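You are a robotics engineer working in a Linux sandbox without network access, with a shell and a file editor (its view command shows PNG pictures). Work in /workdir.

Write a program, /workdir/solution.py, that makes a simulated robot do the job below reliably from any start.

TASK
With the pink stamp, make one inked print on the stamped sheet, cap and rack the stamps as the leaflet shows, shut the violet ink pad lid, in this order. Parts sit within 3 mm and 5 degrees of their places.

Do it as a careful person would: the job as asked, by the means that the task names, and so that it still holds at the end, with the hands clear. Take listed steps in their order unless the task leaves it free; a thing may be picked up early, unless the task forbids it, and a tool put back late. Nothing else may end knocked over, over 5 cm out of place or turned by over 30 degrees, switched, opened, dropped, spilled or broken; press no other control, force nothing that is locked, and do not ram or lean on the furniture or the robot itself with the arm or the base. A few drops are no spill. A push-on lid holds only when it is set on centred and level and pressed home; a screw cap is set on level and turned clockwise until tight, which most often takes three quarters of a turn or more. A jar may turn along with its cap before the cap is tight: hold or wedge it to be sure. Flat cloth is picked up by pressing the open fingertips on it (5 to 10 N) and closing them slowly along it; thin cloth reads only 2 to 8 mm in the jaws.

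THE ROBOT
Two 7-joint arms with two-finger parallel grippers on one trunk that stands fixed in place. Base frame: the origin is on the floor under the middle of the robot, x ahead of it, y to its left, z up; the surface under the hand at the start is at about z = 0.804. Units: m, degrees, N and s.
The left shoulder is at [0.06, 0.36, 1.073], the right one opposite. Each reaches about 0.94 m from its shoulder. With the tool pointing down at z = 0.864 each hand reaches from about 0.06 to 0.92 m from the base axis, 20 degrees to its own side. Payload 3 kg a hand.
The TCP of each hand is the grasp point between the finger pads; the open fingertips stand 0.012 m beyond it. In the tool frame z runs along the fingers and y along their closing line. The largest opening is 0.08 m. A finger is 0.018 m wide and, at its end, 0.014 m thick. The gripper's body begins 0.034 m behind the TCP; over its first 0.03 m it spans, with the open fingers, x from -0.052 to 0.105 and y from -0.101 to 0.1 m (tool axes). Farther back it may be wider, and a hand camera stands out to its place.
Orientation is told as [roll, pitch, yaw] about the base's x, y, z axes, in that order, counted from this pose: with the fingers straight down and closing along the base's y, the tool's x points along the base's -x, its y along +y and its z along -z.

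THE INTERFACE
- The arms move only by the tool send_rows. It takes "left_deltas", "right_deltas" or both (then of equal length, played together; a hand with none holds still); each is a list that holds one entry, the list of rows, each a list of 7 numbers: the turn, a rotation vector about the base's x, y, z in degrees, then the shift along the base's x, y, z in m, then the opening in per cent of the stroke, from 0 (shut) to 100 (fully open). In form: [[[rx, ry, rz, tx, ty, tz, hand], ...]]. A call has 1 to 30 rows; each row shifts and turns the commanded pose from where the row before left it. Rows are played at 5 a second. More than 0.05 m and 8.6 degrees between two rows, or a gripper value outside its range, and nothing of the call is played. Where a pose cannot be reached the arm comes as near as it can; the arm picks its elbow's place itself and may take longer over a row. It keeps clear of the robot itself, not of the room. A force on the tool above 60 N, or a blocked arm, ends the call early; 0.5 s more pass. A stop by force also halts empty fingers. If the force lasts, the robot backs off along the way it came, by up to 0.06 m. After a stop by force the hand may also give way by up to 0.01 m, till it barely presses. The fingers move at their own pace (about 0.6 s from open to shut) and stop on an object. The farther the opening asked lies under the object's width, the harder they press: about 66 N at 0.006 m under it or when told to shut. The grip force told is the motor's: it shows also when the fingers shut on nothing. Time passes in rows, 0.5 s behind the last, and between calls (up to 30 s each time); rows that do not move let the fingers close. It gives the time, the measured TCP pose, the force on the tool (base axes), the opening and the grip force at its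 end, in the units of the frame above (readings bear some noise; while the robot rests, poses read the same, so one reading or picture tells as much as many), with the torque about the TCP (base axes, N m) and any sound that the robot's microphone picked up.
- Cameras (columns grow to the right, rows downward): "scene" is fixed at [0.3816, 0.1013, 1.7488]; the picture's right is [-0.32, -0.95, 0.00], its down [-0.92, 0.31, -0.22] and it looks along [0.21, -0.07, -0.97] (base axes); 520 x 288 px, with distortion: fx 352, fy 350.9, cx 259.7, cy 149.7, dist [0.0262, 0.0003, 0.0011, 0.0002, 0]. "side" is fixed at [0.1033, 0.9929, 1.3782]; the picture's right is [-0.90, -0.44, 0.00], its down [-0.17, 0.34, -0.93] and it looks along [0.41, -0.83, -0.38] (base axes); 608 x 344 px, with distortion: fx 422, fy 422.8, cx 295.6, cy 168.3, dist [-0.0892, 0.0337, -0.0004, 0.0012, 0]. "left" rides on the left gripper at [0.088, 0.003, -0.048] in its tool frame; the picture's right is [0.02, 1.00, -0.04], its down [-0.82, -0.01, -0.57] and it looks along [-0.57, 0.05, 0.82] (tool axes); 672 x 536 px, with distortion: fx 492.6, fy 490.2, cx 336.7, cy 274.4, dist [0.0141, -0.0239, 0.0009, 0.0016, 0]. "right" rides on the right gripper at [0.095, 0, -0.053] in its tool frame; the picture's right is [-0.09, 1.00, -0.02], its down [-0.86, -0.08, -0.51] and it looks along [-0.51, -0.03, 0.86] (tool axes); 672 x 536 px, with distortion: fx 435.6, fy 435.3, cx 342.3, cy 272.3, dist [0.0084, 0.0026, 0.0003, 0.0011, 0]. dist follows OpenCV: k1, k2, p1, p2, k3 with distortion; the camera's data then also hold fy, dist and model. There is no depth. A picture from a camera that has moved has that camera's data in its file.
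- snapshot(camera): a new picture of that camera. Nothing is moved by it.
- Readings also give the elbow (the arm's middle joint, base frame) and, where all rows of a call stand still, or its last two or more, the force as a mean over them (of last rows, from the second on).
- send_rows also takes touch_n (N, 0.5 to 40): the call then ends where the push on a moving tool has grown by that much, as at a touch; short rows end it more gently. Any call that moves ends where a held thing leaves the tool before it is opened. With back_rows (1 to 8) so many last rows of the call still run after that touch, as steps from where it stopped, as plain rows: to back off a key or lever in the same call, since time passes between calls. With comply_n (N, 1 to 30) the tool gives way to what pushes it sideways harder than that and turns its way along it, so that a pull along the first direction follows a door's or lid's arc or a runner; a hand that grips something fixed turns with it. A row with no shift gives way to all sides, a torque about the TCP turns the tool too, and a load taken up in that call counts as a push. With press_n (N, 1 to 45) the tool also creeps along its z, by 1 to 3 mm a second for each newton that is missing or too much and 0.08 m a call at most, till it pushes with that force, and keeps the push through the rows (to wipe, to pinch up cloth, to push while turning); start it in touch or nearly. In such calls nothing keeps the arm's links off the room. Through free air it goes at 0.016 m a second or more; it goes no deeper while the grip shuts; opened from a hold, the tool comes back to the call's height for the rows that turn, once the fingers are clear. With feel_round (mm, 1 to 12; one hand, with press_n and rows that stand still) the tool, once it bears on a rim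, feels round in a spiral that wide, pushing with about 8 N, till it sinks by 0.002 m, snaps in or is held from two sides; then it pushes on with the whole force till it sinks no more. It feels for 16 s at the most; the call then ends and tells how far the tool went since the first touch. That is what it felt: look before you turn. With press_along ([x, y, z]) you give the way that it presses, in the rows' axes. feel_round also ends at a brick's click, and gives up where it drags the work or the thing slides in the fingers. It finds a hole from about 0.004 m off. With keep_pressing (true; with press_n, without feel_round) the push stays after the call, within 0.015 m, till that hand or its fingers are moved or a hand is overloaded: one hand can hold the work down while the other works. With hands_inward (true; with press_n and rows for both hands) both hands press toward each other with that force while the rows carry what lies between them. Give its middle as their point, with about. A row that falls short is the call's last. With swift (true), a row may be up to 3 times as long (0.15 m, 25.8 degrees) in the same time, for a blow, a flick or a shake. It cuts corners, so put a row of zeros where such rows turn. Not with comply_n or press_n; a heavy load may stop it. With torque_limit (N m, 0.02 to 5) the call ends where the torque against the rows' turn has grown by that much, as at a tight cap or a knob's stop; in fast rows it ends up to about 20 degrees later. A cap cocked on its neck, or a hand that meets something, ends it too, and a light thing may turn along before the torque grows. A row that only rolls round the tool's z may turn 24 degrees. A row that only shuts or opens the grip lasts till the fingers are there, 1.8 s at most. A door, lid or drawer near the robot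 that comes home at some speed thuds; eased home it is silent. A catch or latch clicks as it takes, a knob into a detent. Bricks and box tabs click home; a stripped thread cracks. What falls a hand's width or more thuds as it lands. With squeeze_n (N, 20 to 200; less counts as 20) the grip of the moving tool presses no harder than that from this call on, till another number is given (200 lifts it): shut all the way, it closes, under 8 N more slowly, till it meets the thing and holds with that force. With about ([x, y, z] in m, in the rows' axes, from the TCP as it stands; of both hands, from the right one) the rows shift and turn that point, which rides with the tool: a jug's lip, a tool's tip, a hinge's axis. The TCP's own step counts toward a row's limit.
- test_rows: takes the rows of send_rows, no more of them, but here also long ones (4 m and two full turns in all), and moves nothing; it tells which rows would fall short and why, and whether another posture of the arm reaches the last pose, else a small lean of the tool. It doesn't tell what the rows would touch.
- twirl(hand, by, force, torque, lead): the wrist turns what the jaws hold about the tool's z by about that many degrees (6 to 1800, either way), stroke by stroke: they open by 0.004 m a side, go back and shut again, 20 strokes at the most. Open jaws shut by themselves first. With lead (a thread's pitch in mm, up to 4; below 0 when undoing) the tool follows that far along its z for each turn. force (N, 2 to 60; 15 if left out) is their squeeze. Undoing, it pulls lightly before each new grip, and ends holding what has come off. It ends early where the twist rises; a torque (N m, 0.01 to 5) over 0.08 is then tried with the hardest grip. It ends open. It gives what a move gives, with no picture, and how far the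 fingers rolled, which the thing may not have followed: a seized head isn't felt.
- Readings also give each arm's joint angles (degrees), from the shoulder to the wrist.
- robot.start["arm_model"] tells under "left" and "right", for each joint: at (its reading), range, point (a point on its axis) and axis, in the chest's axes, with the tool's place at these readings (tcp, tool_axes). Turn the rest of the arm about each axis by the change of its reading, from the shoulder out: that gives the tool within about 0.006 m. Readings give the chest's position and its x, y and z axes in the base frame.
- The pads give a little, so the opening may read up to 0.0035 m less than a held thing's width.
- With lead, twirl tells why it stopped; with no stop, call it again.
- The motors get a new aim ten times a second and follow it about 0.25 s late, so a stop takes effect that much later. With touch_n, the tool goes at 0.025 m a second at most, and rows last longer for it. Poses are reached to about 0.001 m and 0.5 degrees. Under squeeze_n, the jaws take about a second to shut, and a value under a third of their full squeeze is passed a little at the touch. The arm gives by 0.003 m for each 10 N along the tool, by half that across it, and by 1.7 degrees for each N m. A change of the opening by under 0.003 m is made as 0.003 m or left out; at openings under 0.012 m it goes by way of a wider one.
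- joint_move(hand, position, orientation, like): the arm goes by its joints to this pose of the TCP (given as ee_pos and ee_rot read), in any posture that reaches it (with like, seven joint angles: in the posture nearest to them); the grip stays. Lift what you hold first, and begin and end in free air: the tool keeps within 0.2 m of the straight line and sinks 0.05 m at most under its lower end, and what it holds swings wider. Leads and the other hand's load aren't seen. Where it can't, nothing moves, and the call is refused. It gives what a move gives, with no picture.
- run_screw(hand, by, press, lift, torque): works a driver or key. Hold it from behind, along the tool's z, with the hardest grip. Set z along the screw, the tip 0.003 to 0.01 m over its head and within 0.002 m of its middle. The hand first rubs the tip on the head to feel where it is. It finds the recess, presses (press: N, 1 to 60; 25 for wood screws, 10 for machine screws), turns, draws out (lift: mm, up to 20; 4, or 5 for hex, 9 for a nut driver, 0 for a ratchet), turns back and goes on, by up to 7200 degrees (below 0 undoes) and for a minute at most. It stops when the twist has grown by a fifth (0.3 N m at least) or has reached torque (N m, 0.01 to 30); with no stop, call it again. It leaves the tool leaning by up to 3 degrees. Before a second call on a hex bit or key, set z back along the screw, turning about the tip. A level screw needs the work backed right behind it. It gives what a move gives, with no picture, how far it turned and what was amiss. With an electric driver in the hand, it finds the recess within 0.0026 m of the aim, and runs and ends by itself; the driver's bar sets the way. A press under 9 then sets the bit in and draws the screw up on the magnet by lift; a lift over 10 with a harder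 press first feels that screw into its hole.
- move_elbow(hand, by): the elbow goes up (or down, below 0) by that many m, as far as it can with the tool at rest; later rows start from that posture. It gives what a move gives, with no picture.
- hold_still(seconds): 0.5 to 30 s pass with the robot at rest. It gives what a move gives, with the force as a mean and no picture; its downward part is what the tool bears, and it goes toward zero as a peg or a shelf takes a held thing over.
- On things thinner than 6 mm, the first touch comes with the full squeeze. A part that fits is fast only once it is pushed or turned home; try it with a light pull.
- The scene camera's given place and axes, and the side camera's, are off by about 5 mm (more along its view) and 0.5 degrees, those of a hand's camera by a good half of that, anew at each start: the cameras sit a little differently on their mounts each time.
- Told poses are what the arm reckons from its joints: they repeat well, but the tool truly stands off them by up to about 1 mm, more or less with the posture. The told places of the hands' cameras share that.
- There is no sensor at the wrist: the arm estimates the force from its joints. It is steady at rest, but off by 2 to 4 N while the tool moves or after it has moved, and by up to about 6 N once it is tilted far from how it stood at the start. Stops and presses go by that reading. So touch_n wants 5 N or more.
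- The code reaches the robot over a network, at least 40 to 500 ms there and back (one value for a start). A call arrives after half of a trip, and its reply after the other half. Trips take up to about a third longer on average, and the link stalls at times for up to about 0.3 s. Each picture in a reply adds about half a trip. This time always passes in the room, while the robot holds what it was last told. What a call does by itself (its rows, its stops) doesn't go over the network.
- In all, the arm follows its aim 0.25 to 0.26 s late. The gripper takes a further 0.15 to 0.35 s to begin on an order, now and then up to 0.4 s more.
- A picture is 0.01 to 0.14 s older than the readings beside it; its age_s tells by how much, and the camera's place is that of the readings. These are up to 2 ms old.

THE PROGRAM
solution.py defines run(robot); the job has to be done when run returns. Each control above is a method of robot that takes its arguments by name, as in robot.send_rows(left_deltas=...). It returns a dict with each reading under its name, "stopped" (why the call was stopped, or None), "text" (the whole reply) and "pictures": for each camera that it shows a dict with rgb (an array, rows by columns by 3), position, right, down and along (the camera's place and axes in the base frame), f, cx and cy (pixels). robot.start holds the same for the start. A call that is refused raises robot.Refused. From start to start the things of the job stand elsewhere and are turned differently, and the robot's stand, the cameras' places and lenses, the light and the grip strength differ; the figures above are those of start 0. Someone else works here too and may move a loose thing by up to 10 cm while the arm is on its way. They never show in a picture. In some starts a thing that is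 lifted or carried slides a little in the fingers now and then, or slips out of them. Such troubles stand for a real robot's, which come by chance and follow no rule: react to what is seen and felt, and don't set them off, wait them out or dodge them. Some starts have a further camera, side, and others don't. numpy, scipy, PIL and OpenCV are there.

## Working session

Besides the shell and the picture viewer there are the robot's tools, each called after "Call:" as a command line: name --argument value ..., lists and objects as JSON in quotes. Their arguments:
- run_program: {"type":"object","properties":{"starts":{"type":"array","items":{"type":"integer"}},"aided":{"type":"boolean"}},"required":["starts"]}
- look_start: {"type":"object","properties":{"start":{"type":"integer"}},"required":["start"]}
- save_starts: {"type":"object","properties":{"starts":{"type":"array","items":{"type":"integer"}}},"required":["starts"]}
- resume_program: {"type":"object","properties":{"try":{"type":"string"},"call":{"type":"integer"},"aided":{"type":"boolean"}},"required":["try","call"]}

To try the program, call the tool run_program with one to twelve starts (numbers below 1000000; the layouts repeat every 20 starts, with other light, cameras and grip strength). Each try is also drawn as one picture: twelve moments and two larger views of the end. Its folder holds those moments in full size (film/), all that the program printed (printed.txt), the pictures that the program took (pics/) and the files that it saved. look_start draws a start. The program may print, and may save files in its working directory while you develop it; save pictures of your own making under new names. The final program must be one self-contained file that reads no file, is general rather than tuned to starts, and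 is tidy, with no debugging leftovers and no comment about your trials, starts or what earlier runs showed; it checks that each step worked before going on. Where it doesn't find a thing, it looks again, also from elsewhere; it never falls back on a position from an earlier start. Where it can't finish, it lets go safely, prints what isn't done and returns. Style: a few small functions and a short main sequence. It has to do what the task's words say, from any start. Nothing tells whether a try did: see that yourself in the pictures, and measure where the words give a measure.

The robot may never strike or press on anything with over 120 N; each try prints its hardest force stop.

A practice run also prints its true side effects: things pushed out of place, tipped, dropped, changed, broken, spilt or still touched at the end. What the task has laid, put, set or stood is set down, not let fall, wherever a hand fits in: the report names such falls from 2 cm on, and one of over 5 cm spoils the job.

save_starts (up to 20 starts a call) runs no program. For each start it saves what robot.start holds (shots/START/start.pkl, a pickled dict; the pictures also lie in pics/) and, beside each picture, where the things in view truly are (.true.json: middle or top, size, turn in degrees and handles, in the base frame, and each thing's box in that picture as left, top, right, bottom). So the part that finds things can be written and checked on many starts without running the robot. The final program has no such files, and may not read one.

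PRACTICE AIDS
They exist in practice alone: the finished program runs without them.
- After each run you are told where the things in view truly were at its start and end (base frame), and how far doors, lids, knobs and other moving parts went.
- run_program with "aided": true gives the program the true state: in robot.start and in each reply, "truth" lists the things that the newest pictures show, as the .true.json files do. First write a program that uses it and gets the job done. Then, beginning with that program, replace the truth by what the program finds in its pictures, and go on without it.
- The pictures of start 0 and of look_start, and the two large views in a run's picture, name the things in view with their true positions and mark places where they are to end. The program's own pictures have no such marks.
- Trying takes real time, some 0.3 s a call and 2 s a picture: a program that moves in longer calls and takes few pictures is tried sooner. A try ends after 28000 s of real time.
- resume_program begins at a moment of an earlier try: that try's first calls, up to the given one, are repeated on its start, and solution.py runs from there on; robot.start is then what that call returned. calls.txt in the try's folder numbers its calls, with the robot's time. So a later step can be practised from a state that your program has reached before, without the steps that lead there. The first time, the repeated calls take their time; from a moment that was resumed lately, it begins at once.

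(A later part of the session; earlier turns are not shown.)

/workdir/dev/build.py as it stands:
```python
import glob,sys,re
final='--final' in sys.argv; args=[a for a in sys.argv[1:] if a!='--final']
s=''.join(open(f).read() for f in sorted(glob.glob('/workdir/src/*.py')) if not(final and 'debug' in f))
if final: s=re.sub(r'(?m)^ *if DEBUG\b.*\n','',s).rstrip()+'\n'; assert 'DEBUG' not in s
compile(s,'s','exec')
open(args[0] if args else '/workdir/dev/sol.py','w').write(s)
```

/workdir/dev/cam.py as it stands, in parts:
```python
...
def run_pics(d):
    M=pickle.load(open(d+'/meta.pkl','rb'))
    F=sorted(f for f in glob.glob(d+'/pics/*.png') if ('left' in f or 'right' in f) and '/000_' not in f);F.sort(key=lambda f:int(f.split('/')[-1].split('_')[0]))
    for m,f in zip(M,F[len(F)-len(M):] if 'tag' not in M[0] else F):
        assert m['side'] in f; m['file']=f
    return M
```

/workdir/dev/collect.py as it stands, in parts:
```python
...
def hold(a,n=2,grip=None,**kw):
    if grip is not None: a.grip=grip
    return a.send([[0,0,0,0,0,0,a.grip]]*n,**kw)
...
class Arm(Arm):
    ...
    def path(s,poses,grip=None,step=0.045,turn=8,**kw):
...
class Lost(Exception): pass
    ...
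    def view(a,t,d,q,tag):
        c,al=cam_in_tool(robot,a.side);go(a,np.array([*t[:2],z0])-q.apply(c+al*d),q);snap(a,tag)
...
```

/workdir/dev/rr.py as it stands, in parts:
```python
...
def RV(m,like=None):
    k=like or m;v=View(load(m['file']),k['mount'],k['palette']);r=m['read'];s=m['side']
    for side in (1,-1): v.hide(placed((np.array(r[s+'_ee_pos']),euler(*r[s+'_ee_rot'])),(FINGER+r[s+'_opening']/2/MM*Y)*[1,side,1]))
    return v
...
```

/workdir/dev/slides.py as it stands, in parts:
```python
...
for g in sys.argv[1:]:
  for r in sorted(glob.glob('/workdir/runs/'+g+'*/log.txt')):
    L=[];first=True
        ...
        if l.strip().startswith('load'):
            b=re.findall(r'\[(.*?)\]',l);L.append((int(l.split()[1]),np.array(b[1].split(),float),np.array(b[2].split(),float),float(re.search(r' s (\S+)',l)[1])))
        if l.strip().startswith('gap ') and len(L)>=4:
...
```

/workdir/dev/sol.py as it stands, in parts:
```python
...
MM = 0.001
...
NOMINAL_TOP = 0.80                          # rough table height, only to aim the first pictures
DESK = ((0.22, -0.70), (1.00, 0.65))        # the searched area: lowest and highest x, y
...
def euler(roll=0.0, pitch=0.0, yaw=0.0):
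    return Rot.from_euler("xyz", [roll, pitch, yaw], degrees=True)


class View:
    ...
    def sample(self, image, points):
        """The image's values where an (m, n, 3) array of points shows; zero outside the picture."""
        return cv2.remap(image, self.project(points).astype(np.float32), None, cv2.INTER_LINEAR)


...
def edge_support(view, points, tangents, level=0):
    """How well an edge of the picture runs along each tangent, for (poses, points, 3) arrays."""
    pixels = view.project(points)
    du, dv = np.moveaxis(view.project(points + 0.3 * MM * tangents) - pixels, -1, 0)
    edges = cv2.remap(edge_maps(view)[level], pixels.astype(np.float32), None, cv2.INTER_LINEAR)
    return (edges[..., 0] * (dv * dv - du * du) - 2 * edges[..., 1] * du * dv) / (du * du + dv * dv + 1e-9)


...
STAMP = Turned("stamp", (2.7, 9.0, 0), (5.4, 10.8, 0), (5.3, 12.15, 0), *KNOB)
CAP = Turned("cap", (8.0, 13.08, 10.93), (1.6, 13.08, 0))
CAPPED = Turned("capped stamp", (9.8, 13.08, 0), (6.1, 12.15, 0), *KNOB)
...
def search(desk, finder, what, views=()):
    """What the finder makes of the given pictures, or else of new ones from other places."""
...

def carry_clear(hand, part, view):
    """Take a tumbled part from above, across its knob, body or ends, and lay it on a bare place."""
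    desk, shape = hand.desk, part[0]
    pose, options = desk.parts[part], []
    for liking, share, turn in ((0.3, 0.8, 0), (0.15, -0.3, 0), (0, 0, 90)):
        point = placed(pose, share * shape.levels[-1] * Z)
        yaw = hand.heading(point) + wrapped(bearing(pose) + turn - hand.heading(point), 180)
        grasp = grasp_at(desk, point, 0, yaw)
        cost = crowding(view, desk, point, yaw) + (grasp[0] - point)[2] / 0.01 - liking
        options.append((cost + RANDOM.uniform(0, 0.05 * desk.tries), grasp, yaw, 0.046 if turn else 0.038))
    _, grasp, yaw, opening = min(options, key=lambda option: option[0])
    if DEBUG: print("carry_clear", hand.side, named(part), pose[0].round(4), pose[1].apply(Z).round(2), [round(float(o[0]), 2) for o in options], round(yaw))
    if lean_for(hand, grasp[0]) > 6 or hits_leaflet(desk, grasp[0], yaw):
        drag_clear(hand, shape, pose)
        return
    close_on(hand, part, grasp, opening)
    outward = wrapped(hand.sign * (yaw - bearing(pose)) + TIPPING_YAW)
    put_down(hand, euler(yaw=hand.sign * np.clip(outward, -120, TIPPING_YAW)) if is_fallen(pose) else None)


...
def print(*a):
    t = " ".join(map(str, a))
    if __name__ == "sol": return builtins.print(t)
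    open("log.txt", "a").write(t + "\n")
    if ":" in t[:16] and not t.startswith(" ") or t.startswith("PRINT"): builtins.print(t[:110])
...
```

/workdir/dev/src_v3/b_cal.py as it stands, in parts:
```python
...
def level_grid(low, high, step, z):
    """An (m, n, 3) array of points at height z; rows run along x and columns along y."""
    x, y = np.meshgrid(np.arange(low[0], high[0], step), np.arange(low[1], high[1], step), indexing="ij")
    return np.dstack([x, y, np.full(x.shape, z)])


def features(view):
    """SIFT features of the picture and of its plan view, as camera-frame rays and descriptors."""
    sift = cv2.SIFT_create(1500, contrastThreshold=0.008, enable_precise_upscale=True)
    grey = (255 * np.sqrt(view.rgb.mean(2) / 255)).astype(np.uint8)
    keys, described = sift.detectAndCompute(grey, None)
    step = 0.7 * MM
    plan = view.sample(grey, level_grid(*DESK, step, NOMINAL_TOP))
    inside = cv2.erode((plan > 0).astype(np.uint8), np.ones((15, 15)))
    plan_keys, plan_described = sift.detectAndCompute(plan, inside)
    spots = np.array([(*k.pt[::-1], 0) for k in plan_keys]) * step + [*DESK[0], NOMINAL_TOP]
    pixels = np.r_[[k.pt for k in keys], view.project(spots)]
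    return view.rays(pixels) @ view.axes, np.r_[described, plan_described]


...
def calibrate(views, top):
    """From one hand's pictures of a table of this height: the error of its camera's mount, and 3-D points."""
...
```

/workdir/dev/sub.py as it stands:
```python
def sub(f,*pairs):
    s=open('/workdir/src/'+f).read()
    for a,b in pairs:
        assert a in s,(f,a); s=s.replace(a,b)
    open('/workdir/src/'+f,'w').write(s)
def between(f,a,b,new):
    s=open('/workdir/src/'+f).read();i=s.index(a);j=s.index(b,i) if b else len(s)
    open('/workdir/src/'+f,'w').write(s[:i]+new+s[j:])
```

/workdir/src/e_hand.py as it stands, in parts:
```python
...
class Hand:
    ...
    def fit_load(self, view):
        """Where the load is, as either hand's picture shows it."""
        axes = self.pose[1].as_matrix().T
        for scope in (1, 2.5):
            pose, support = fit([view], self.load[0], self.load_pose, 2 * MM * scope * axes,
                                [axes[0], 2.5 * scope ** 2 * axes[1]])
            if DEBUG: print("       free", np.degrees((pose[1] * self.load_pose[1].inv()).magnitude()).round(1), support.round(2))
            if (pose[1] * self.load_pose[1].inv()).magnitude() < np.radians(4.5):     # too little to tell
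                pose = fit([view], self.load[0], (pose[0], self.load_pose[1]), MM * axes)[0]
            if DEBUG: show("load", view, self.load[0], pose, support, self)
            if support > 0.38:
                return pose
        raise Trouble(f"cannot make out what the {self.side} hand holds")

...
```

```bash
cd /workdir && python - <<'E'
import sys; sys.path[:0]=['dev']
from sub import *
sub('b_cal.py',('''    step = 0.7 * MM
    plan = view.sample(grey, level_grid(*DESK, step, NOMINAL_TOP))
''','''    step, coarse = 0.7 * MM, level_grid(*DESK, 0.01, NOMINAL_TOP)
    shown = coarse[view.sample(grey, coarse) > 0]
    plan = view.sample(grey, level_grid(shown.min(0), shown.max(0), step, NOMINAL_TOP))
'''),("* step + [*DESK[0], NOMINAL_TOP]","* step + shown.min(0)"))
E
python dev/build.py; python - <<'E'
import sys,resource,time;sys.path[:0]=['dev']
from rr import *
M=run_pics('runs/042_start217')
for a in (0,5):
    t=time.time();print(calibrate([RV(m) for m in M[a:a+5]],0.808)[0]);print(time.time()-t,resource.getrusage(0).ru_maxrss/1e3,'MB')
E
for s in 206 219 210; do echo == $s;  grep -m1 -B11 "  gap " runs/042_start$s/log.txt | cut -c1-110; done;  awk '/pick .* pink stamp/{f=1} /pick .* pink cap/{if(f)exit} f' runs/042_start210/log.txt | grep "free\|load" | cut -c1-110
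```

```text
   calibrated [-0.2 -1.5 -0.3 -0.3 -0.5 -5.3] 289 937
[-0.00016425 -0.00146484 -0.0003248  -0.00034314 -0.00045356 -0.00528108]
2.3471899032592773 354.232 MB
   calibrated [-1.3 -0.6  4.5 -3.  -1.9 -0.7] 102 678
[-0.00125623 -0.00064866  0.00451908 -0.00302924 -0.00192244 -0.00073316]
2.289865732192993 358.208 MB
== 206
      load 27 [0.5811 0.0607 0.86  ] s 0.93 [ 2.   1.  -9.4] [-0.2 -0.1] o25.3
      look 28 right t 225.7
       free 2.9 0.55
      load 28 [ 0.5541 -0.0652  0.955 ] s 0.55 [  2.2   0.5 -19.7] [4.8 1.5] o16.0
      look 29 left t 225.7
       free 0.3 0.86
      load 29 [ 0.5551 -0.025   0.9564] s 0.86 [ 1.4  1.1 -9.1] [-0.2 -0.1] o25.3
       free 1.0 0.7
      load 28 [ 0.5583 -0.0219  0.9582] s 0.70 [-0.5 -2.  -6. ] [-0.2 -0.1] o25.3
       free 1.8 0.6
      load 29 [ 0.5507 -0.068   0.9537] s 0.60 [ -0.9  -0.8 -16.6] [4.8 1.5] o16.0
   gap [ 4.47 22.45  3.25]
== 219
      load 27 [0.6479 0.1182 0.8585] s 0.76 [ 1.9  0.3 -9.9] [ 0.2 -0.1] o25.5
      look 28 right t 213.8
       free 3.7 0.61
      load 28 [ 0.5533 -0.066   0.9542] s 0.61 [ -1.5  -1.1 -14.7] [ 9.8 -0.2] o16.4
      look 29 left t 213.8
       free 5.1 0.67
      load 29 [ 0.5566 -0.0236  0.9549] s 0.67 [ 0.3 -0.1 -8.6] [ 5.3 -0.5] o25.5
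       free 5.6 0.7
      load 28 [ 0.5579 -0.0241  0.9531] s 0.70 [ 2.2 -1.4 -9.1] [-0.3  0.2] o25.5
       free 1.1 0.63
      load 29 [ 0.553  -0.0653  0.9544] s 0.63 [ -1.9  -0.9 -15.4] [ 9.8 -0.2] o16.4
   gap [ 3.67 21.14 -1.24]
== 210
      load 21 [0.6067 0.0094 0.863 ] s 0.78 [ 1.6  0.  -8.2] [ 0.  -0.1] o25.4
      look 22 right t 211.9
       free 3.4 0.58
      load 22 [ 0.5732 -0.0649  0.957 ] s 0.58 [ -1.6  -2.  -14.2] [10.1  0.4] o16.0
      look 23 left t 211.9
       free 1.1 0.74
      load 23 [ 0.5734 -0.0255  0.9574] s 0.74 [ 1.6 -0.1 -8.7] [ 0.  -0.1] o25.4
       free 1.2 0.77
      load 22 [ 0.5732 -0.0247  0.9556] s 0.77 [ 3.4  0.1 -7.9] [-0.  -0.1] o25.4
       free 1.9 0.57
      load 23 [ 0.5738 -0.0661  0.9581] s 0.57 [ -0.8  -0.9 -13.1] [10.1  0.4] o16.0
   gap [-0.3  19.73 -1.3 ]
       free 0.7 0.5
      load 13 [ 0.6824 -0.083   0.8743] s 0.50 [ -2.5  -2.2 -13.8] [10.1  0.4] o16.2
       free 3.9 0.53
      load 14 [ 0.7357 -0.1936  0.8757] s 0.53 [ -2.2  -2.  -13.5] [10.1  0.4] o16.2
       free 3.3 0.56
      load 15 [ 0.7315 -0.1934  0.8342] s 0.56 [ -1.3  -2.5 -14.4] [10.1  0.4] o16.2
       free 3.9 0.57
      load 16 [ 0.7189 -0.3244  0.8756] s 0.57 [ -1.2  -1.9 -14.3] [10.1  0.4] o16.2
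       free 4.0 0.59
      load 17 [ 0.7188 -0.325   0.8232] s 0.59 [ -1.3  -2.1 -14.2] [10.1  0.4] o16.2
```

```bash
cd /workdir && cat > dev/gain.py <<'E'
import sys,re;sys.path[:0]=['dev']
from rr import *
def supp(v,w,p,level=0):
    P,T=w(v,p);s=edge_support(v,(p[0]+p[1].apply(P))[None],p[1].apply(T)[None],level);return s.mean()/max(.55,np.mean(s!=0))
def mk(h,t): 
    a=np.radians(t);return h*MM,Rot.align_vectors([[*a,np.sqrt(1-a@a)]],[Z])[0]
out=[]
for g in sys.argv[1:]:
  for r in sorted(glob.glob('runs/'+g+'*/log.txt')):
    M=run_pics(r[:-8]);shape={};hold={};seen=set();free=0
    for l in open(r):
        w=l.split()
        if w[0]=='pick': shape[w[1]]={'stamp':STAMP,'cap':CAP,'capped':CAPPED}[w[3]];hold[w[1]]=None
        elif w[0] in('carry_clear','tip_up'): shape[w[1]]=None
        elif 'heard' in l and 'snap' in l:
            for s in shape:
                if shape[s] is STAMP: shape[s]=CAPPED;hold[s]=None
        elif w[0]=='free': free=float(w[1])
        elif w[0]=='load':
            i=int(w[1]);s=M[i]['side']
            if i in seen or not shape.get(s): continue
            seen.add(i);b=re.findall(r'\[(.*?)\]',l);new=np.array(b[1].split(),float),np.array(b[2].split(),float);sn=float(re.search(r' s (\S+)',l)[1])
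            if hold[s]:
                rd=M[i]['read'];P,R=np.array(rd[s+'_ee_pos']),euler(*rd[s+'_ee_rot']);h=mk(*hold[s]);v=RV(M[i])
                so=supp(v,shape[s],(P+R.apply(h[0]),R*h[1]))
                out.append((sn-so,free,so/sn))
                if free>4.4 or so/sn<0.72: print(r.split('/')[1],i,shape[s].name,'free',free,'old %.2f new %.2f ratio %.2f'%(so,sn,so/sn),(new[0]-hold[s][0]).round(1),(new[1]-hold[s][1]).round(0))
            hold[s]=new
print(len(out),np.percentile(out,[1,5,25,50,75,95,99],axis=0).round(2))
E
python dev/gain.py 035 037 038 042
```

```text
035_start129 36 stamp free 3.2 old 0.33 new 0.63 ratio 0.52 [0.  0.1 0.7] [0. 0.]
035_start129 53 stamp free 3.1 old 0.45 new 0.64 ratio 0.71 [ 0.3  0.1 -1. ] [0. 0.]
035_start129 54 cap free 1.4 old 0.20 new 0.72 ratio 0.28 [0.5 0.  0.5] [0. 0.]
035_start129 55 stamp free 3.6 old 0.38 new 0.66 ratio 0.57 [0.4 0.1 0.4] [0. 0.]
035_start129 56 cap free 0.9 old 0.43 new 0.72 ratio 0.60 [-0.2  0.2 -0.4] [0. 0.]
035_start129 57 stamp free 3.2 old 0.40 new 0.64 ratio 0.62 [-0.2 -0.5 -0.1] [0. 0.]
035_start129 59 stamp free 3.5 old 0.39 new 0.65 ratio 0.60 [0.  0.4 0. ] [0. 0.]
035_start129 63 stamp free 3.2 old 0.41 new 0.64 ratio 0.64 [0.5 0.1 0.1] [0. 0.]
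035_start129 86 capped stamp free 2.9 old 0.53 new 0.77 ratio 0.69 [ 0.9 -0.2 -1.3] [0. 0.]
035_start129 88 capped stamp free 3.0 old 0.53 new 0.74 ratio 0.71 [0.1 0.2 0.3] [0. 0.]
035_start129 99 stamp free 2.7 old 0.36 new 0.59 ratio 0.60 [ 0.7  0.4 -1. ] [-0.  0.]
035_start129 100 cap free 1.5 old 0.44 new 0.71 ratio 0.62 [ 0.6 -0.1  0.1] [0. 0.]
035_start129 101 stamp free 2.8 old 0.35 new 0.58 ratio 0.61 [ 0.  -0.5  0. ] [0. 0.]
035_start129 102 cap free 1.6 old 0.49 new 0.69 ratio 0.72 [-0.7  0.4  0. ] [0. 0.]
035_start129 104 capped stamp free 2.8 old 0.41 new 0.69 ratio 0.59 [ 0.6 -0.4 -0.1] [0. 0.]
035_start129 105 capped stamp free 2.9 old 0.49 new 0.70 ratio 0.70 [ 0.7  0.4 -0.9] [0. 0.]
035_start129 116 stamp free 3.9 old 0.37 new 0.62 ratio 0.60 [ 1.1  0.1 -0.4] [0. 0.]
035_start129 117 cap free 1.3 old 0.46 new 0.73 ratio 0.63 [-0.3  0.2  0.6] [0. 0.]
035_start130 17 stamp free 3.6 old 0.34 new 0.55 ratio 0.62 [-0.1 -0.4  0.5] [0. 0.]
035_start130 29 stamp free 3.2 old 0.42 new 0.63 ratio 0.67 [-0.3  0.   0.6] [0. 0.]
035_start130 30 cap free 0.9 old 0.27 new 0.80 ratio 0.34 [-1.1  0.3  0.5] [0. 0.]
035_start130 41 stamp free 2.5 old 0.33 new 0.61 ratio 0.55 [0.3 0.5 0.1] [0. 0.]
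035_start130 68 capped stamp free 1.7 old 0.28 new 0.63 ratio 0.45 [ 0.9 -0.4  0.2] [0. 0.]
035_start131 20 stamp free 3.4 old 0.31 new 0.51 ratio 0.61 [ 1.5 -0.6 -1.7] [0. 0.]
035_start131 21 stamp free 3.1 old 0.29 new 0.52 ratio 0.56 [-0.1  0.5  0.6] [0. 0.]
035_start131 26 stamp free 2.8 old 0.09 new 0.55 ratio 0.17 [-0.2 -0.5 -2.9] [0. 0.]
035_start131 29 cap free 1.7 old 0.35 new 0.73 ratio 0.48 [-0.5 -0.5  0.8] [0. 0.]
035_start131 49 stamp free 1.4 old 0.36 new 0.59 ratio 0.62 [ 2.   0.4 -2. ] [0. 0.]
035_start133 16 stamp free 0.5 old 0.40 new 0.57 ratio 0.70 [ 0.5 -0.3 -0.7] [0. 0.]
035_start133 17 stamp free 0.7 old 0.34 new 0.58 ratio 0.58 [0.7 0.2 0.2] [0. 0.]
035_start133 22 stamp free 1.9 old 0.36 new 0.56 ratio 0.65 [-0.2  0.1 -0.3] [ 0. -0.]
035_start133 23 cap free 1.3 old 0.53 new 0.75 ratio 0.71 [ 0.6 -0.4 -0.3] [0. 0.]
035_start133 73 cap free 1.1 old 0.14 new 0.75 ratio 0.18 [ 0.1 -0.2 -2.1] [0. 0.]
035_start133 87 capped stamp free 0.7 old 0.34 new 0.62 ratio 0.54 [-0.3 -0.4  0.9] [0. 0.]
035_start134 14 stamp free 3.4 old 0.36 new 0.56 ratio 0.65 [ 1.3  0.2 -0.5] [ 0. -0.]
035_start134 33 stamp free 2.5 old 0.30 new 0.55 ratio 0.55 [-0.2 -0.4  0.5] [0. 0.]
035_start134 34 cap free 1.0 old 0.37 new 0.70 ratio 0.53 [-0.9  0.7  0.9] [0. 0.]
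035_start134 36 capped stamp free 3.1 old 0.35 new 0.74 ratio 0.48 [-2.  0.  3.] [0. 0.]
035_start134 37 capped stamp free 3.1 old 0.39 new 0.73 ratio 0.54 [-0.5 -0.1 -0.2] [0. 0.]
035_start134 85 stamp free 0.8 old 0.31 new 0.49 ratio 0.64 [ 0.9  0.5 -1.1] [0. 0.]
035_start134 86 cap free 0.7 old 0.30 new 0.78 ratio 0.38 [ 0.3 -0.5  0.2] [0. 0.]
035_start134 105 cap free 1.4 old 0.22 new 0.74 ratio 0.29 [-0.5 -0.1 -1. ] [0. 0.]
035_start134 115 stamp free 1.0 old 0.34 new 0.54 ratio 0.63 [ 0.3 -0.4 -0.6] [0. 0.]
035_start134 119 stamp free 0.9 old 0.26 new 0.53 ratio 0.50 [ 0.1 -0.3  0.4] [0. 0.]
035_start134 122 capped stamp free 2.8 old 0.48 new 0.70 ratio 0.69 [ 0.3 -0.3 -0.2] [0. 0.]
037_start129 16 stamp free 3.3 old 0.40 new 0.73 ratio 0.55 [0.5 0.3 0.2] [0. 0.]
037_start129 23 cap free 1.1 old 0.39 new 0.72 ratio 0.54 [ 0.4  0.  -0.8] [-0.  0.]
037_start129 37 capped stamp free 2.6 old 0.47 new 0.73 ratio 0.65 [-0.3 -0.2 -0.2] [0. 0.]
037_start129 46 stamp free 4.6 old 0.47 new 0.59 ratio 0.79 [ 1.8  0.2 -1.2] [5. 1.]
037_start132 23 cap free 1.2 old 0.36 new 0.64 ratio 0.56 [ 0.8 -0.6  0. ] [0. 0.]
037_start132 25 capped stamp free 0.3 old 0.38 new 0.58 ratio 0.66 [-1.4  0.3  0.3] [0. 0.]
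037_start132 35 cap free 0.9 old 0.41 new 0.60 ratio 0.69 [ 1.7 -0.7 -1.9] [0. 0.]
037_start132 49 cap free 1.5 old 0.43 new 0.63 ratio 0.69 [ 0.  -0.3  0.4] [0. 0.]
037_start132 50 stamp free 2.8 old 0.36 new 0.53 ratio 0.68 [ 0.4 -0.1  0.4] [0. 0.]
037_start135 29 cap free 1.5 old 0.50 new 0.73 ratio 0.68 [-0.3 -0.1 -0.1] [0. 0.]
037_start135 41 cap free 1.5 old 0.50 new 0.71 ratio 0.70 [ 1.5 -0.6 -0.9] [0. 0.]
037_start136 16 stamp free 4.0 old 0.31 new 0.54 ratio 0.58 [ 2.6  0.2 -1.3] [0. 0.]
037_start136 30 capped stamp free 3.2 old 0.40 new 0.64 ratio 0.63 [-0.3 -0.4 -0.6] [0. 0.]
037_start136 31 capped stamp free 3.9 old 0.41 new 0.65 ratio 0.64 [-0.2 -0.2  1.6] [0. 0.]
037_start136 43 capped stamp free 2.7 old 0.44 new 0.65 ratio 0.67 [ 0.2  0.5 -0.4] [0. 0.]
037_start136 44 capped stamp free 2.7 old 0.41 new 0.65 ratio 0.63 [ 0.3 -0.4 -0.8] [0. 0.]
037_start136 57 capped stamp free 0.7 old 0.37 new 0.58 ratio 0.64 [-2.2 -0.8  2.2] [0. 0.]
037_start136 58 capped stamp free 1.1 old 0.39 new 0.59 ratio 0.65 [0.  0.1 0.9] [0. 0.]
037_start138 22 stamp free 3.0 old 0.38 new 0.59 ratio 0.64 [-0.6 -0.2  0. ] [0. 0.]
037_start138 38 stamp free 0.2 old 0.24 new 0.57 ratio 0.42 [ 0.5 -0.2  0.5] [0. 0.]
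037_start138 42 capped stamp free 0.2 old 0.35 new 0.59 ratio 0.59 [0.2 0.4 0.4] [0. 0.]
038_start200 15 stamp free 3.1 old 0.33 new 0.54 ratio 0.61 [ 0.1 -0.4  0.2] [0. 0.]
038_start200 23 cap free 1.4 old 0.46 new 0.74 ratio 0.62 [-0.3  0.4 -0.1] [0. 0.]
038_start200 26 capped stamp free 4.2 old 0.36 new 0.67 ratio 0.54 [-0.5  0.6  0.2] [0. 0.]
038_start200 31 capped stamp free 0.5 old 0.43 new 0.63 ratio 0.69 [-1.1  0.   1.2] [0. 0.]
038_start200 41 cap free 0.8 old 0.19 new 0.67 ratio 0.29 [0.9 0.5 0. ] [0. 0.]
038_start200 53 cap free 1.9 old 0.30 new 0.70 ratio 0.42 [ 1.6  0.3 -0.4] [-0.  0.]
038_start200 54 stamp free 0.5 old 0.34 new 0.48 ratio 0.72 [-0.1  0.   0.6] [0. 0.]
038_start200 55 cap free 1.7 old 0.49 new 0.72 ratio 0.68 [ 0.  -0.2  0.3] [0. 0.]
038_start201 22 stamp free 0.5 old 0.33 new 0.52 ratio 0.64 [ 0.3  0.3 -0.5] [0. 0.]
038_start201 31 capped stamp free 2.0 old 0.31 new 0.51 ratio 0.61 [ 2.1 -0.1 -0.6] [0. 0.]
038_start201 45 cap free 1.4 old 0.49 new 0.69 ratio 0.71 [ 0.4 -0.7 -0.3] [0. 0.]
038_start202 16 stamp free 2.0 old 0.38 new 0.53 ratio 0.71 [ 0.8  0.5 -0.4] [0. 0.]
038_start202 23 cap free 2.6 old 0.41 new 0.90 ratio 0.46 [0.4 0.5 0. ] [0. 0.]
038_start202 49 stamp free 3.0 old 0.17 new 0.58 ratio 0.29 [ 1.   0.9 -0.3] [0. 0.]
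038_start202 52 cap free 0.9 old 0.29 new 0.90 ratio 0.32 [0.3 0.3 0.2] [ 0. -0.]
038_start202 54 capped stamp free 0.9 old 0.30 new 0.53 ratio 0.57 [ 0.1 -0.3  0.7] [0. 0.]
038_start203 14 stamp free 0.6 old 0.40 new 0.59 ratio 0.67 [ 0.9  0.2 -0.1] [0. 0.]
038_start203 15 stamp free 0.5 old 0.43 new 0.64 ratio 0.67 [-0.7 -0.1  0. ] [0. 0.]
038_start203 17 stamp free 1.0 old 0.24 new 0.58 ratio 0.41 [-0.2 -0.8  0.4] [0. 0.]
038_start203 22 stamp free 1.3 old 0.36 new 0.57 ratio 0.62 [0.  0.5 0. ] [0. 0.]
038_start203 24 stamp free 1.6 old 0.39 new 0.56 ratio 0.70 [-0.2 -0.2 -0.2] [0. 0.]
038_start203 39 cap free 0.6 old 0.35 new 0.62 ratio 0.57 [-0.1  0.4  0.4] [0. 0.]
038_start204 14 stamp free 1.0 old 0.38 new 0.53 ratio 0.72 [ 1.8 -0.3 -0.8] [0. 0.]
038_start204 15 stamp free 0.5 old 0.41 new 0.57 ratio 0.71 [-1.   0.2  0.2] [0. 0.]
038_start204 31 capped stamp free 0.1 old 0.39 new 0.60 ratio 0.65 [-0.2  0.2  0.5] [0. 0.]
038_start204 43 cap free 1.2 old 0.49 new 0.68 ratio 0.72 [-0.7 -0.2 -0.1] [0. 0.]
038_start204 44 stamp free 0.4 old 0.38 new 0.59 ratio 0.64 [-0.9 -0.2  0. ] [0. 0.]
038_start204 46 stamp free 0.2 old 0.30 new 0.58 ratio 0.52 [ 1.   0.3 -0.1] [ 0. -0.]
038_start204 60 stamp free 1.5 old 0.15 new 0.53 ratio 0.29 [ 0.   0.  -2.5] [0. 0.]
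038_start205 23 cap free 1.1 old 0.49 new 0.75 ratio 0.65 [ 0.1 -0.4  0.3] [0. 0.]
038_start205 39 stamp free 2.5 old 0.29 new 0.56 ratio 0.51 [ 1.5 -0.6 -0.4] [-0.  0.]
038_start205 41 stamp free 3.1 old 0.32 new 0.55 ratio 0.58 [-1.   0.2 -0.2] [0. 0.]
038_start205 43 stamp free 3.4 old 0.33 new 0.57 ratio 0.58 [ 0.5 -0.3  0.2] [0. 0.]
038_start205 48 cap free 0.7 old 0.42 new 0.60 ratio 0.70 [ 1.8  0.5 -0.8] [0. 0.]
038_start205 52 capped stamp free 2.5 old 0.43 new 0.61 ratio 0.71 [-0.7  0.   0.3] [0. 0.]
038_start206 14 stamp free 0.8 old 0.15 new 0.50 ratio 0.31 [ 0.5  0.1 -2.8] [0. 0.]
038_start206 17 stamp free 1.3 old 0.39 new 0.55 ratio 0.70 [-1.8  0.1  0.4] [0. 0.]
038_start206 23 cap free 8.0 old 0.17 new 0.71 ratio 0.24 [ 4.7 -0.3  0.5] [-8. -0.]
038_start206 25 cap free 1.3 old 0.64 new 0.90 ratio 0.71 [ 3.9  0.2 -2.7] [0. 0.]
038_start206 26 stamp free 3.6 old 0.08 new 0.19 ratio 0.40 [-4.3  1.1  3.2] [0. 0.]
038_start206 57 stamp free 0.3 old 0.30 new 0.51 ratio 0.58 [ 1.   0.4 -0.7] [0. 0.]
038_start206 58 cap free 0.7 old 0.31 new 0.73 ratio 0.42 [-1.3  0.8  0.5] [0. 0.]
038_start206 61 capped stamp free 3.3 old 0.45 new 0.64 ratio 0.71 [0.  0.2 0.4] [0. 0.]
038_start206 69 stamp free 1.4 old 0.31 new 0.55 ratio 0.57 [ 1.  -0.6 -0.9] [0. 0.]
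038_start206 81 stamp free 0.8 old 0.39 new 0.55 ratio 0.72 [ 0.2 -0.3  0. ] [0. 0.]
038_start206 82 cap free 0.5 old 0.35 new 0.73 ratio 0.48 [-0.4  0.7 -1.5] [0. 0.]
038_start206 84 cap free 1.0 old 0.47 new 0.71 ratio 0.66 [-0.4 -0.5  0.3] [0. 0.]
038_start206 87 capped stamp free 0.8 old 0.39 new 0.65 ratio 0.60 [0.6 0.  0.2] [0. 0.]
038_start207 16 stamp free 2.9 old 0.40 new 0.55 ratio 0.72 [ 0.8 -0.1 -0.2] [0. 0.]
038_start207 22 stamp free 2.4 old 0.37 new 0.52 ratio 0.71 [-0.1  0.2  0.4] [0. 0.]
038_start207 23 cap free 1.2 old 0.34 new 0.70 ratio 0.48 [ 0.6 -0.3  0. ] [ 0. -0.]
038_start207 37 cap free 0.5 old 0.31 new 0.72 ratio 0.43 [ 0.4  0.  -1.2] [0. 0.]
038_start207 39 cap free 0.5 old 0.29 new 0.70 ratio 0.42 [0.3 0.2 0.3] [0. 0.]
038_start207 40 stamp free 0.5 old 0.42 new 0.58 ratio 0.72 [-0.1  0.3 -0.2] [0. 0.]
038_start207 41 cap free 0.7 old 0.42 new 0.71 ratio 0.60 [-0.3 -0.3  0.6] [0. 0.]
038_start207 43 cap free 1.1 old 0.40 new 0.70 ratio 0.57 [-0.2  0.3 -0.3] [0. 0.]
038_start207 45 cap free 1.4 old 0.41 new 0.69 ratio 0.59 [-0.1 -0.5  0.3] [0. 0.]
038_start207 61 cap free 0.9 old 0.50 new 0.71 ratio 0.70 [-0.3  0.4 -0.1] [-0.  0.]
038_start207 63 cap free 1.0 old 0.35 new 0.73 ratio 0.47 [ 0.1 -0.2  0.4] [0. 0.]
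038_start208 23 cap free 1.7 old 0.43 new 0.68 ratio 0.64 [0.4 0.2 0.2] [-0.  0.]
038_start208 28 capped stamp free 2.8 old 0.41 new 0.60 ratio 0.68 [-0.1 -0.5 -0.4] [0. 0.]
038_start208 40 stamp free 0.1 old 0.36 new 0.52 ratio 0.68 [ 2.2 -0.4 -1.1] [0. 0.]
038_start208 43 cap free 0.6 old 0.39 new 0.62 ratio 0.62 [ 0.1 -0.1  0.4] [0. 0.]
038_start208 45 capped stamp free 0.3 old 0.43 new 0.63 ratio 0.69 [-0.5 -0.4  0.7] [0. 0.]
038_start208 57 stamp free 1.2 old 0.18 new 0.47 ratio 0.38 [ 2.1 -0.3 -0.7] [0. 0.]
038_start208 60 cap free 0.4 old 0.43 new 0.65 ratio 0.66 [-0.3  0.1 -0.3] [0. 0.]
038_start208 62 cap free 0.5 old 0.43 new 0.65 ratio 0.66 [-0.2  0.1  0.5] [0. 0.]
038_start208 66 cap free 0.5 old 0.46 new 0.64 ratio 0.71 [0.1 0.1 0.3] [0. 0.]
038_start208 73 stamp free 1.6 old 0.29 new 0.47 ratio 0.61 [-0.3 -0.3  0.8] [0. 0.]
038_start209 15 stamp free 1.4 old 0.41 new 0.61 ratio 0.67 [-0.4 -0.1 -0.2] [0. 0.]
038_start209 16 stamp free 3.9 old 0.23 new 0.59 ratio 0.39 [ 2.5 -0.2 -0.9] [0. 0.]
038_start209 23 cap free 0.9 old 0.37 new 0.65 ratio 0.57 [-0.1 -0.3 -0.6] [ 0. -0.]
038_start209 26 stamp free 0.3 old 0.23 new 0.53 ratio 0.44 [ 2.6 -0.7 -1.3] [0. 0.]
038_start209 29 cap free 1.8 old 0.40 new 0.65 ratio 0.61 [-0.1 -0.1  0.7] [0. 0.]
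038_start209 32 capped stamp free 3.9 old 0.39 new 0.60 ratio 0.65 [0.4 0.6 0. ] [0. 0.]
038_start209 40 stamp free 5.0 old 0.50 new 0.56 ratio 0.90 [ 3.6 -0.3 -3.3] [5. 0.]
038_start209 56 cap free 0.7 old 0.29 new 0.64 ratio 0.45 [-0.1 -0.3 -0.8] [0. 0.]
042_start206 15 stamp free 0.8 old 0.38 new 0.53 ratio 0.72 [-0.5 -0.2 -0.4] [0. 0.]
042_start206 16 stamp free 5.1 old 0.37 new 0.55 ratio 0.68 [ 3.4 -0.1 -3.1] [5. 1.]
042_start206 35 cap free 1.0 old 0.55 new 0.83 ratio 0.66 [0.3 0.2 0. ] [0. 0.]
042_start206 52 cap free 0.0 old 0.50 new 0.72 ratio 0.69 [-0.8  0.6  0.3] [0. 0.]
042_start206 64 cap free 0.5 old 0.35 new 0.73 ratio 0.48 [-0.2 -0.1 -0.3] [-0.  0.]
042_start210 14 stamp free 3.9 old 0.27 new 0.53 ratio 0.51 [0.3 0.2 0.3] [0. 0.]
042_start210 15 stamp free 3.3 old 0.34 new 0.56 ratio 0.61 [ 0.9 -0.5 -0.9] [0. 0.]
042_start210 16 stamp free 3.9 old 0.27 new 0.57 ratio 0.48 [0.1 0.6 0.1] [0. 0.]
042_start210 23 cap free 1.1 old 0.37 new 0.74 ratio 0.50 [ 0.  -0.1 -0.5] [0. 0.]
042_start210 25 capped stamp free 2.8 old 0.33 new 0.58 ratio 0.57 [-0.7  0.6  0.1] [0. 0.]
042_start210 34 stamp free 3.0 old 0.37 new 0.59 ratio 0.62 [ 0.7 -0.1  0. ] [ 0. -0.]
042_start210 36 stamp free 0.8 old 0.36 new 0.60 ratio 0.59 [ 1.9 -0.2 -0.9] [0. 0.]
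042_start210 37 cap free 0.9 old 0.51 new 0.73 ratio 0.70 [ 0.4 -0.1  0.1] [0. 0.]
042_start210 49 stamp free 3.8 old 0.40 new 0.58 ratio 0.68 [-0.4  0.2  0.5] [0. 0.]
042_start211 15 stamp free 2.0 old 0.39 new 0.57 ratio 0.68 [-1.6 -0.1  0.5] [0. 0.]
042_start211 16 stamp free 1.6 old 0.17 new 0.56 ratio 0.29 [ 0.9 -0.2 -2.5] [0. 0.]
042_start211 17 stamp free 0.7 old 0.33 new 0.55 ratio 0.60 [0.  0.6 0.3] [0. 0.]
042_start211 22 stamp free 2.9 old 0.36 new 0.53 ratio 0.67 [-0.8 -0.3  0.1] [0. 0.]
042_start211 37 cap free 0.7 old 0.45 new 0.66 ratio 0.68 [ 1.4 -0.3 -0.7] [0. 0.]
042_start211 48 stamp free 2.4 old 0.33 new 0.51 ratio 0.65 [ 1.2  0.6 -1. ] [0. 0.]
042_start212 17 stamp free 0.4 old 0.35 new 0.54 ratio 0.65 [0.4 0.2 0.2] [0. 0.]
042_start212 19 stamp free 4.3 old 0.40 new 0.59 ratio 0.67 [0.5 0.2 0.1] [0. 0.]
042_start212 26 cap free 1.1 old 0.25 new 0.77 ratio 0.33 [ 0.4 -0.1  0.4] [0. 0.]
042_start212 40 cap free 0.8 old 0.48 new 0.72 ratio 0.66 [ 0.6  0.  -0.1] [0. 0.]
042_start212 42 cap free 0.8 old 0.51 new 0.72 ratio 0.70 [-0.3  0.  -0.2] [0. 0.]
042_start212 44 capped stamp free 2.5 old 0.45 new 0.63 ratio 0.71 [-0.6  0.2 -0.1] [0. 0.]
042_start212 53 stamp free 0.7 old 0.07 new 0.53 ratio 0.14 [ 0.2  0.2 -2.6] [0. 0.]
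042_start212 56 cap free 0.9 old 0.44 new 0.70 ratio 0.63 [ 0.  -0.4  0.4] [0. 0.]
042_start212 57 stamp free 3.3 old 0.37 new 0.53 ratio 0.69 [ 0.2 -0.3  0.1] [0. 0.]
042_start212 59 stamp free 1.0 old 0.39 new 0.54 ratio 0.72 [-0.4 -0.1 -0.2] [0. 0.]
042_start212 60 cap free 0.9 old 0.45 new 0.72 ratio 0.62 [-0.3  0.4 -0.2] [0. 0.]
042_start213 17 stamp free 0.6 old 0.33 new 0.51 ratio 0.64 [0.5 0.2 0.1] [0. 0.]
042_start213 20 stamp free 0.5 old 0.39 new 0.56 ratio 0.69 [ 0.2 -0.1  0.4] [0. 0.]
042_start213 25 stamp free 0.2 old 0.30 new 0.54 ratio 0.56 [ 0.2  0.4 -0.6] [0. 0.]
042_start213 27 stamp free 0.1 old 0.35 new 0.53 ratio 0.66 [-0.2 -0.3 -0.3] [0. 0.]
042_start213 42 capped stamp free 0.6 old 0.41 new 0.61 ratio 0.66 [-0.9 -0.3  0. ] [0. 0.]
042_start213 51 stamp free 0.2 old 0.40 new 0.56 ratio 0.71 [ 0.1 -0.1 -0.5] [0. 0.]
042_start213 52 cap free 0.3 old 0.46 new 0.67 ratio 0.68 [-0.6  0.1  0.2] [0. 0.]
042_start214 14 stamp free 1.6 old 0.39 new 0.55 ratio 0.72 [ 1.8  0.1 -0.7] [0. 0.]
042_start214 37 capped stamp free 0.3 old 0.34 new 0.63 ratio 0.55 [-0.8  0.3 -0.2] [0. 0.]
042_start215 14 stamp free 0.2 old 0.33 new 0.46 ratio 0.72 [ 0.7 -0.4 -1.1] [0. 0.]
042_start215 23 cap free 1.5 old 0.45 new 0.72 ratio 0.62 [ 0.3  0.  -0.7] [0. 0.]
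042_start215 41 stamp free 0.5 old 0.36 new 0.51 ratio 0.71 [-0.1  0.3 -0.4] [0. 0.]
042_start215 56 cap free 1.2 old 0.47 new 0.70 ratio 0.67 [-0.1  0.5 -0.3] [0. 0.]
042_start216 16 stamp free 2.4 old 0.38 new 0.56 ratio 0.68 [ 2.8 -0.1 -1.3] [0. 0.]
042_start216 22 stamp free 2.8 old 0.36 new 0.50 ratio 0.72 [-1.1  0.   0.3] [0. 0.]
042_start216 34 stamp free 2.5 old 0.41 new 0.58 ratio 0.71 [ 2.9 -0.6 -2. ] [0. 0.]
042_start216 40 capped stamp free 2.2 old 0.43 new 0.61 ratio 0.70 [-0.9 -0.4  0.2] [0. 0.]
042_start216 49 cap free 1.2 old 0.44 new 0.65 ratio 0.68 [-0.3 -0.4 -0.4] [0. 0.]
042_start216 53 capped stamp free 2.6 old 0.40 new 0.60 ratio 0.66 [-1.2  0.   0.3] [0. 0.]
042_start218 18 stamp free 0.6 old 0.43 new 0.65 ratio 0.66 [ 0.2 -0.5 -0.1] [0. 0.]
042_start218 19 stamp free 3.2 old 0.41 new 0.63 ratio 0.66 [ 0.6  0.5 -0.6] [0. 0.]
042_start218 20 stamp free 2.8 old 0.39 new 0.63 ratio 0.62 [-0.1 -0.4  0.4] [0. 0.]
042_start218 25 stamp free 1.6 old 0.17 new 0.61 ratio 0.28 [ 0.4  0.5 -2.5] [0. 0.]
042_start218 29 capped stamp free 1.7 old 0.45 new 0.63 ratio 0.71 [-0.3  0.3 -0.2] [0. 0.]
042_start218 37 stamp free 1.5 old 0.24 new 0.55 ratio 0.43 [ 1.9 -0.2 -3. ] [0. 0.]
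042_start218 49 stamp free 0.9 old 0.18 new 0.51 ratio 0.36 [ 1.4  0.1 -0.1] [0. 0.]
042_start218 51 stamp free 1.5 old 0.35 new 0.51 ratio 0.68 [-0.4  0.2 -0.4] [0. 0.]
042_start219 16 stamp free 4.9 old 0.46 new 0.55 ratio 0.83 [ 2.9 -0.3 -2.2] [5. 0.]
042_start219 20 stamp free 4.5 old 0.33 new 0.53 ratio 0.62 [-4.   0.4  1.9] [0. 0.]
042_start219 22 stamp free 3.7 old 0.39 new 0.56 ratio 0.70 [ 0.4 -0.1  0.1] [0. 0.]
042_start219 23 stamp free 4.7 old 0.42 new 0.56 ratio 0.75 [ 1.6 -0.5 -1.6] [ 5. -0.]
042_start219 28 stamp free 3.7 old 0.34 new 0.61 ratio 0.56 [-2.7 -0.1  1.6] [0. 0.]
042_start219 29 cap free 5.1 old 0.33 new 0.67 ratio 0.49 [-1.6 -0.4  1.3] [ 5. -0.]
042_start219 67 stamp free 3.7 old 0.41 new 0.58 ratio 0.70 [ 0.7 -0.1 -0.1] [0. 0.]
042_start219 79 stamp free 3.2 old 0.33 new 0.58 ratio 0.57 [ 0.7 -0.2 -0.1] [ 0. -0.]
042_start219 80 cap free 0.6 old 0.37 new 0.66 ratio 0.55 [-0.5 -0.7  0.2] [0. 0.]
042_start219 82 cap free 0.6 old 0.44 new 0.67 ratio 0.66 [ 0.2  0.5 -0.1] [0. 0.]
722 [[0.01 0.1  0.29]
 [0.03 0.2  0.48]
 [0.07 0.6  0.71]
 [0.12 1.2  0.8 ]
 [0.18 2.6  0.88]
 [0.33 3.6  0.95]
 [0.49 4.46 0.99]]
```

```bash
cd /workdir && python - <<'E'
import sys; sys.path[:0]=['dev']
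from sub import *
sub('e_hand.py',("np.radians(4.5)","np.radians(6.5)"))
E
python dev/build.py solution.py && python dev/build.py && echo ok
```

```text
ok
```

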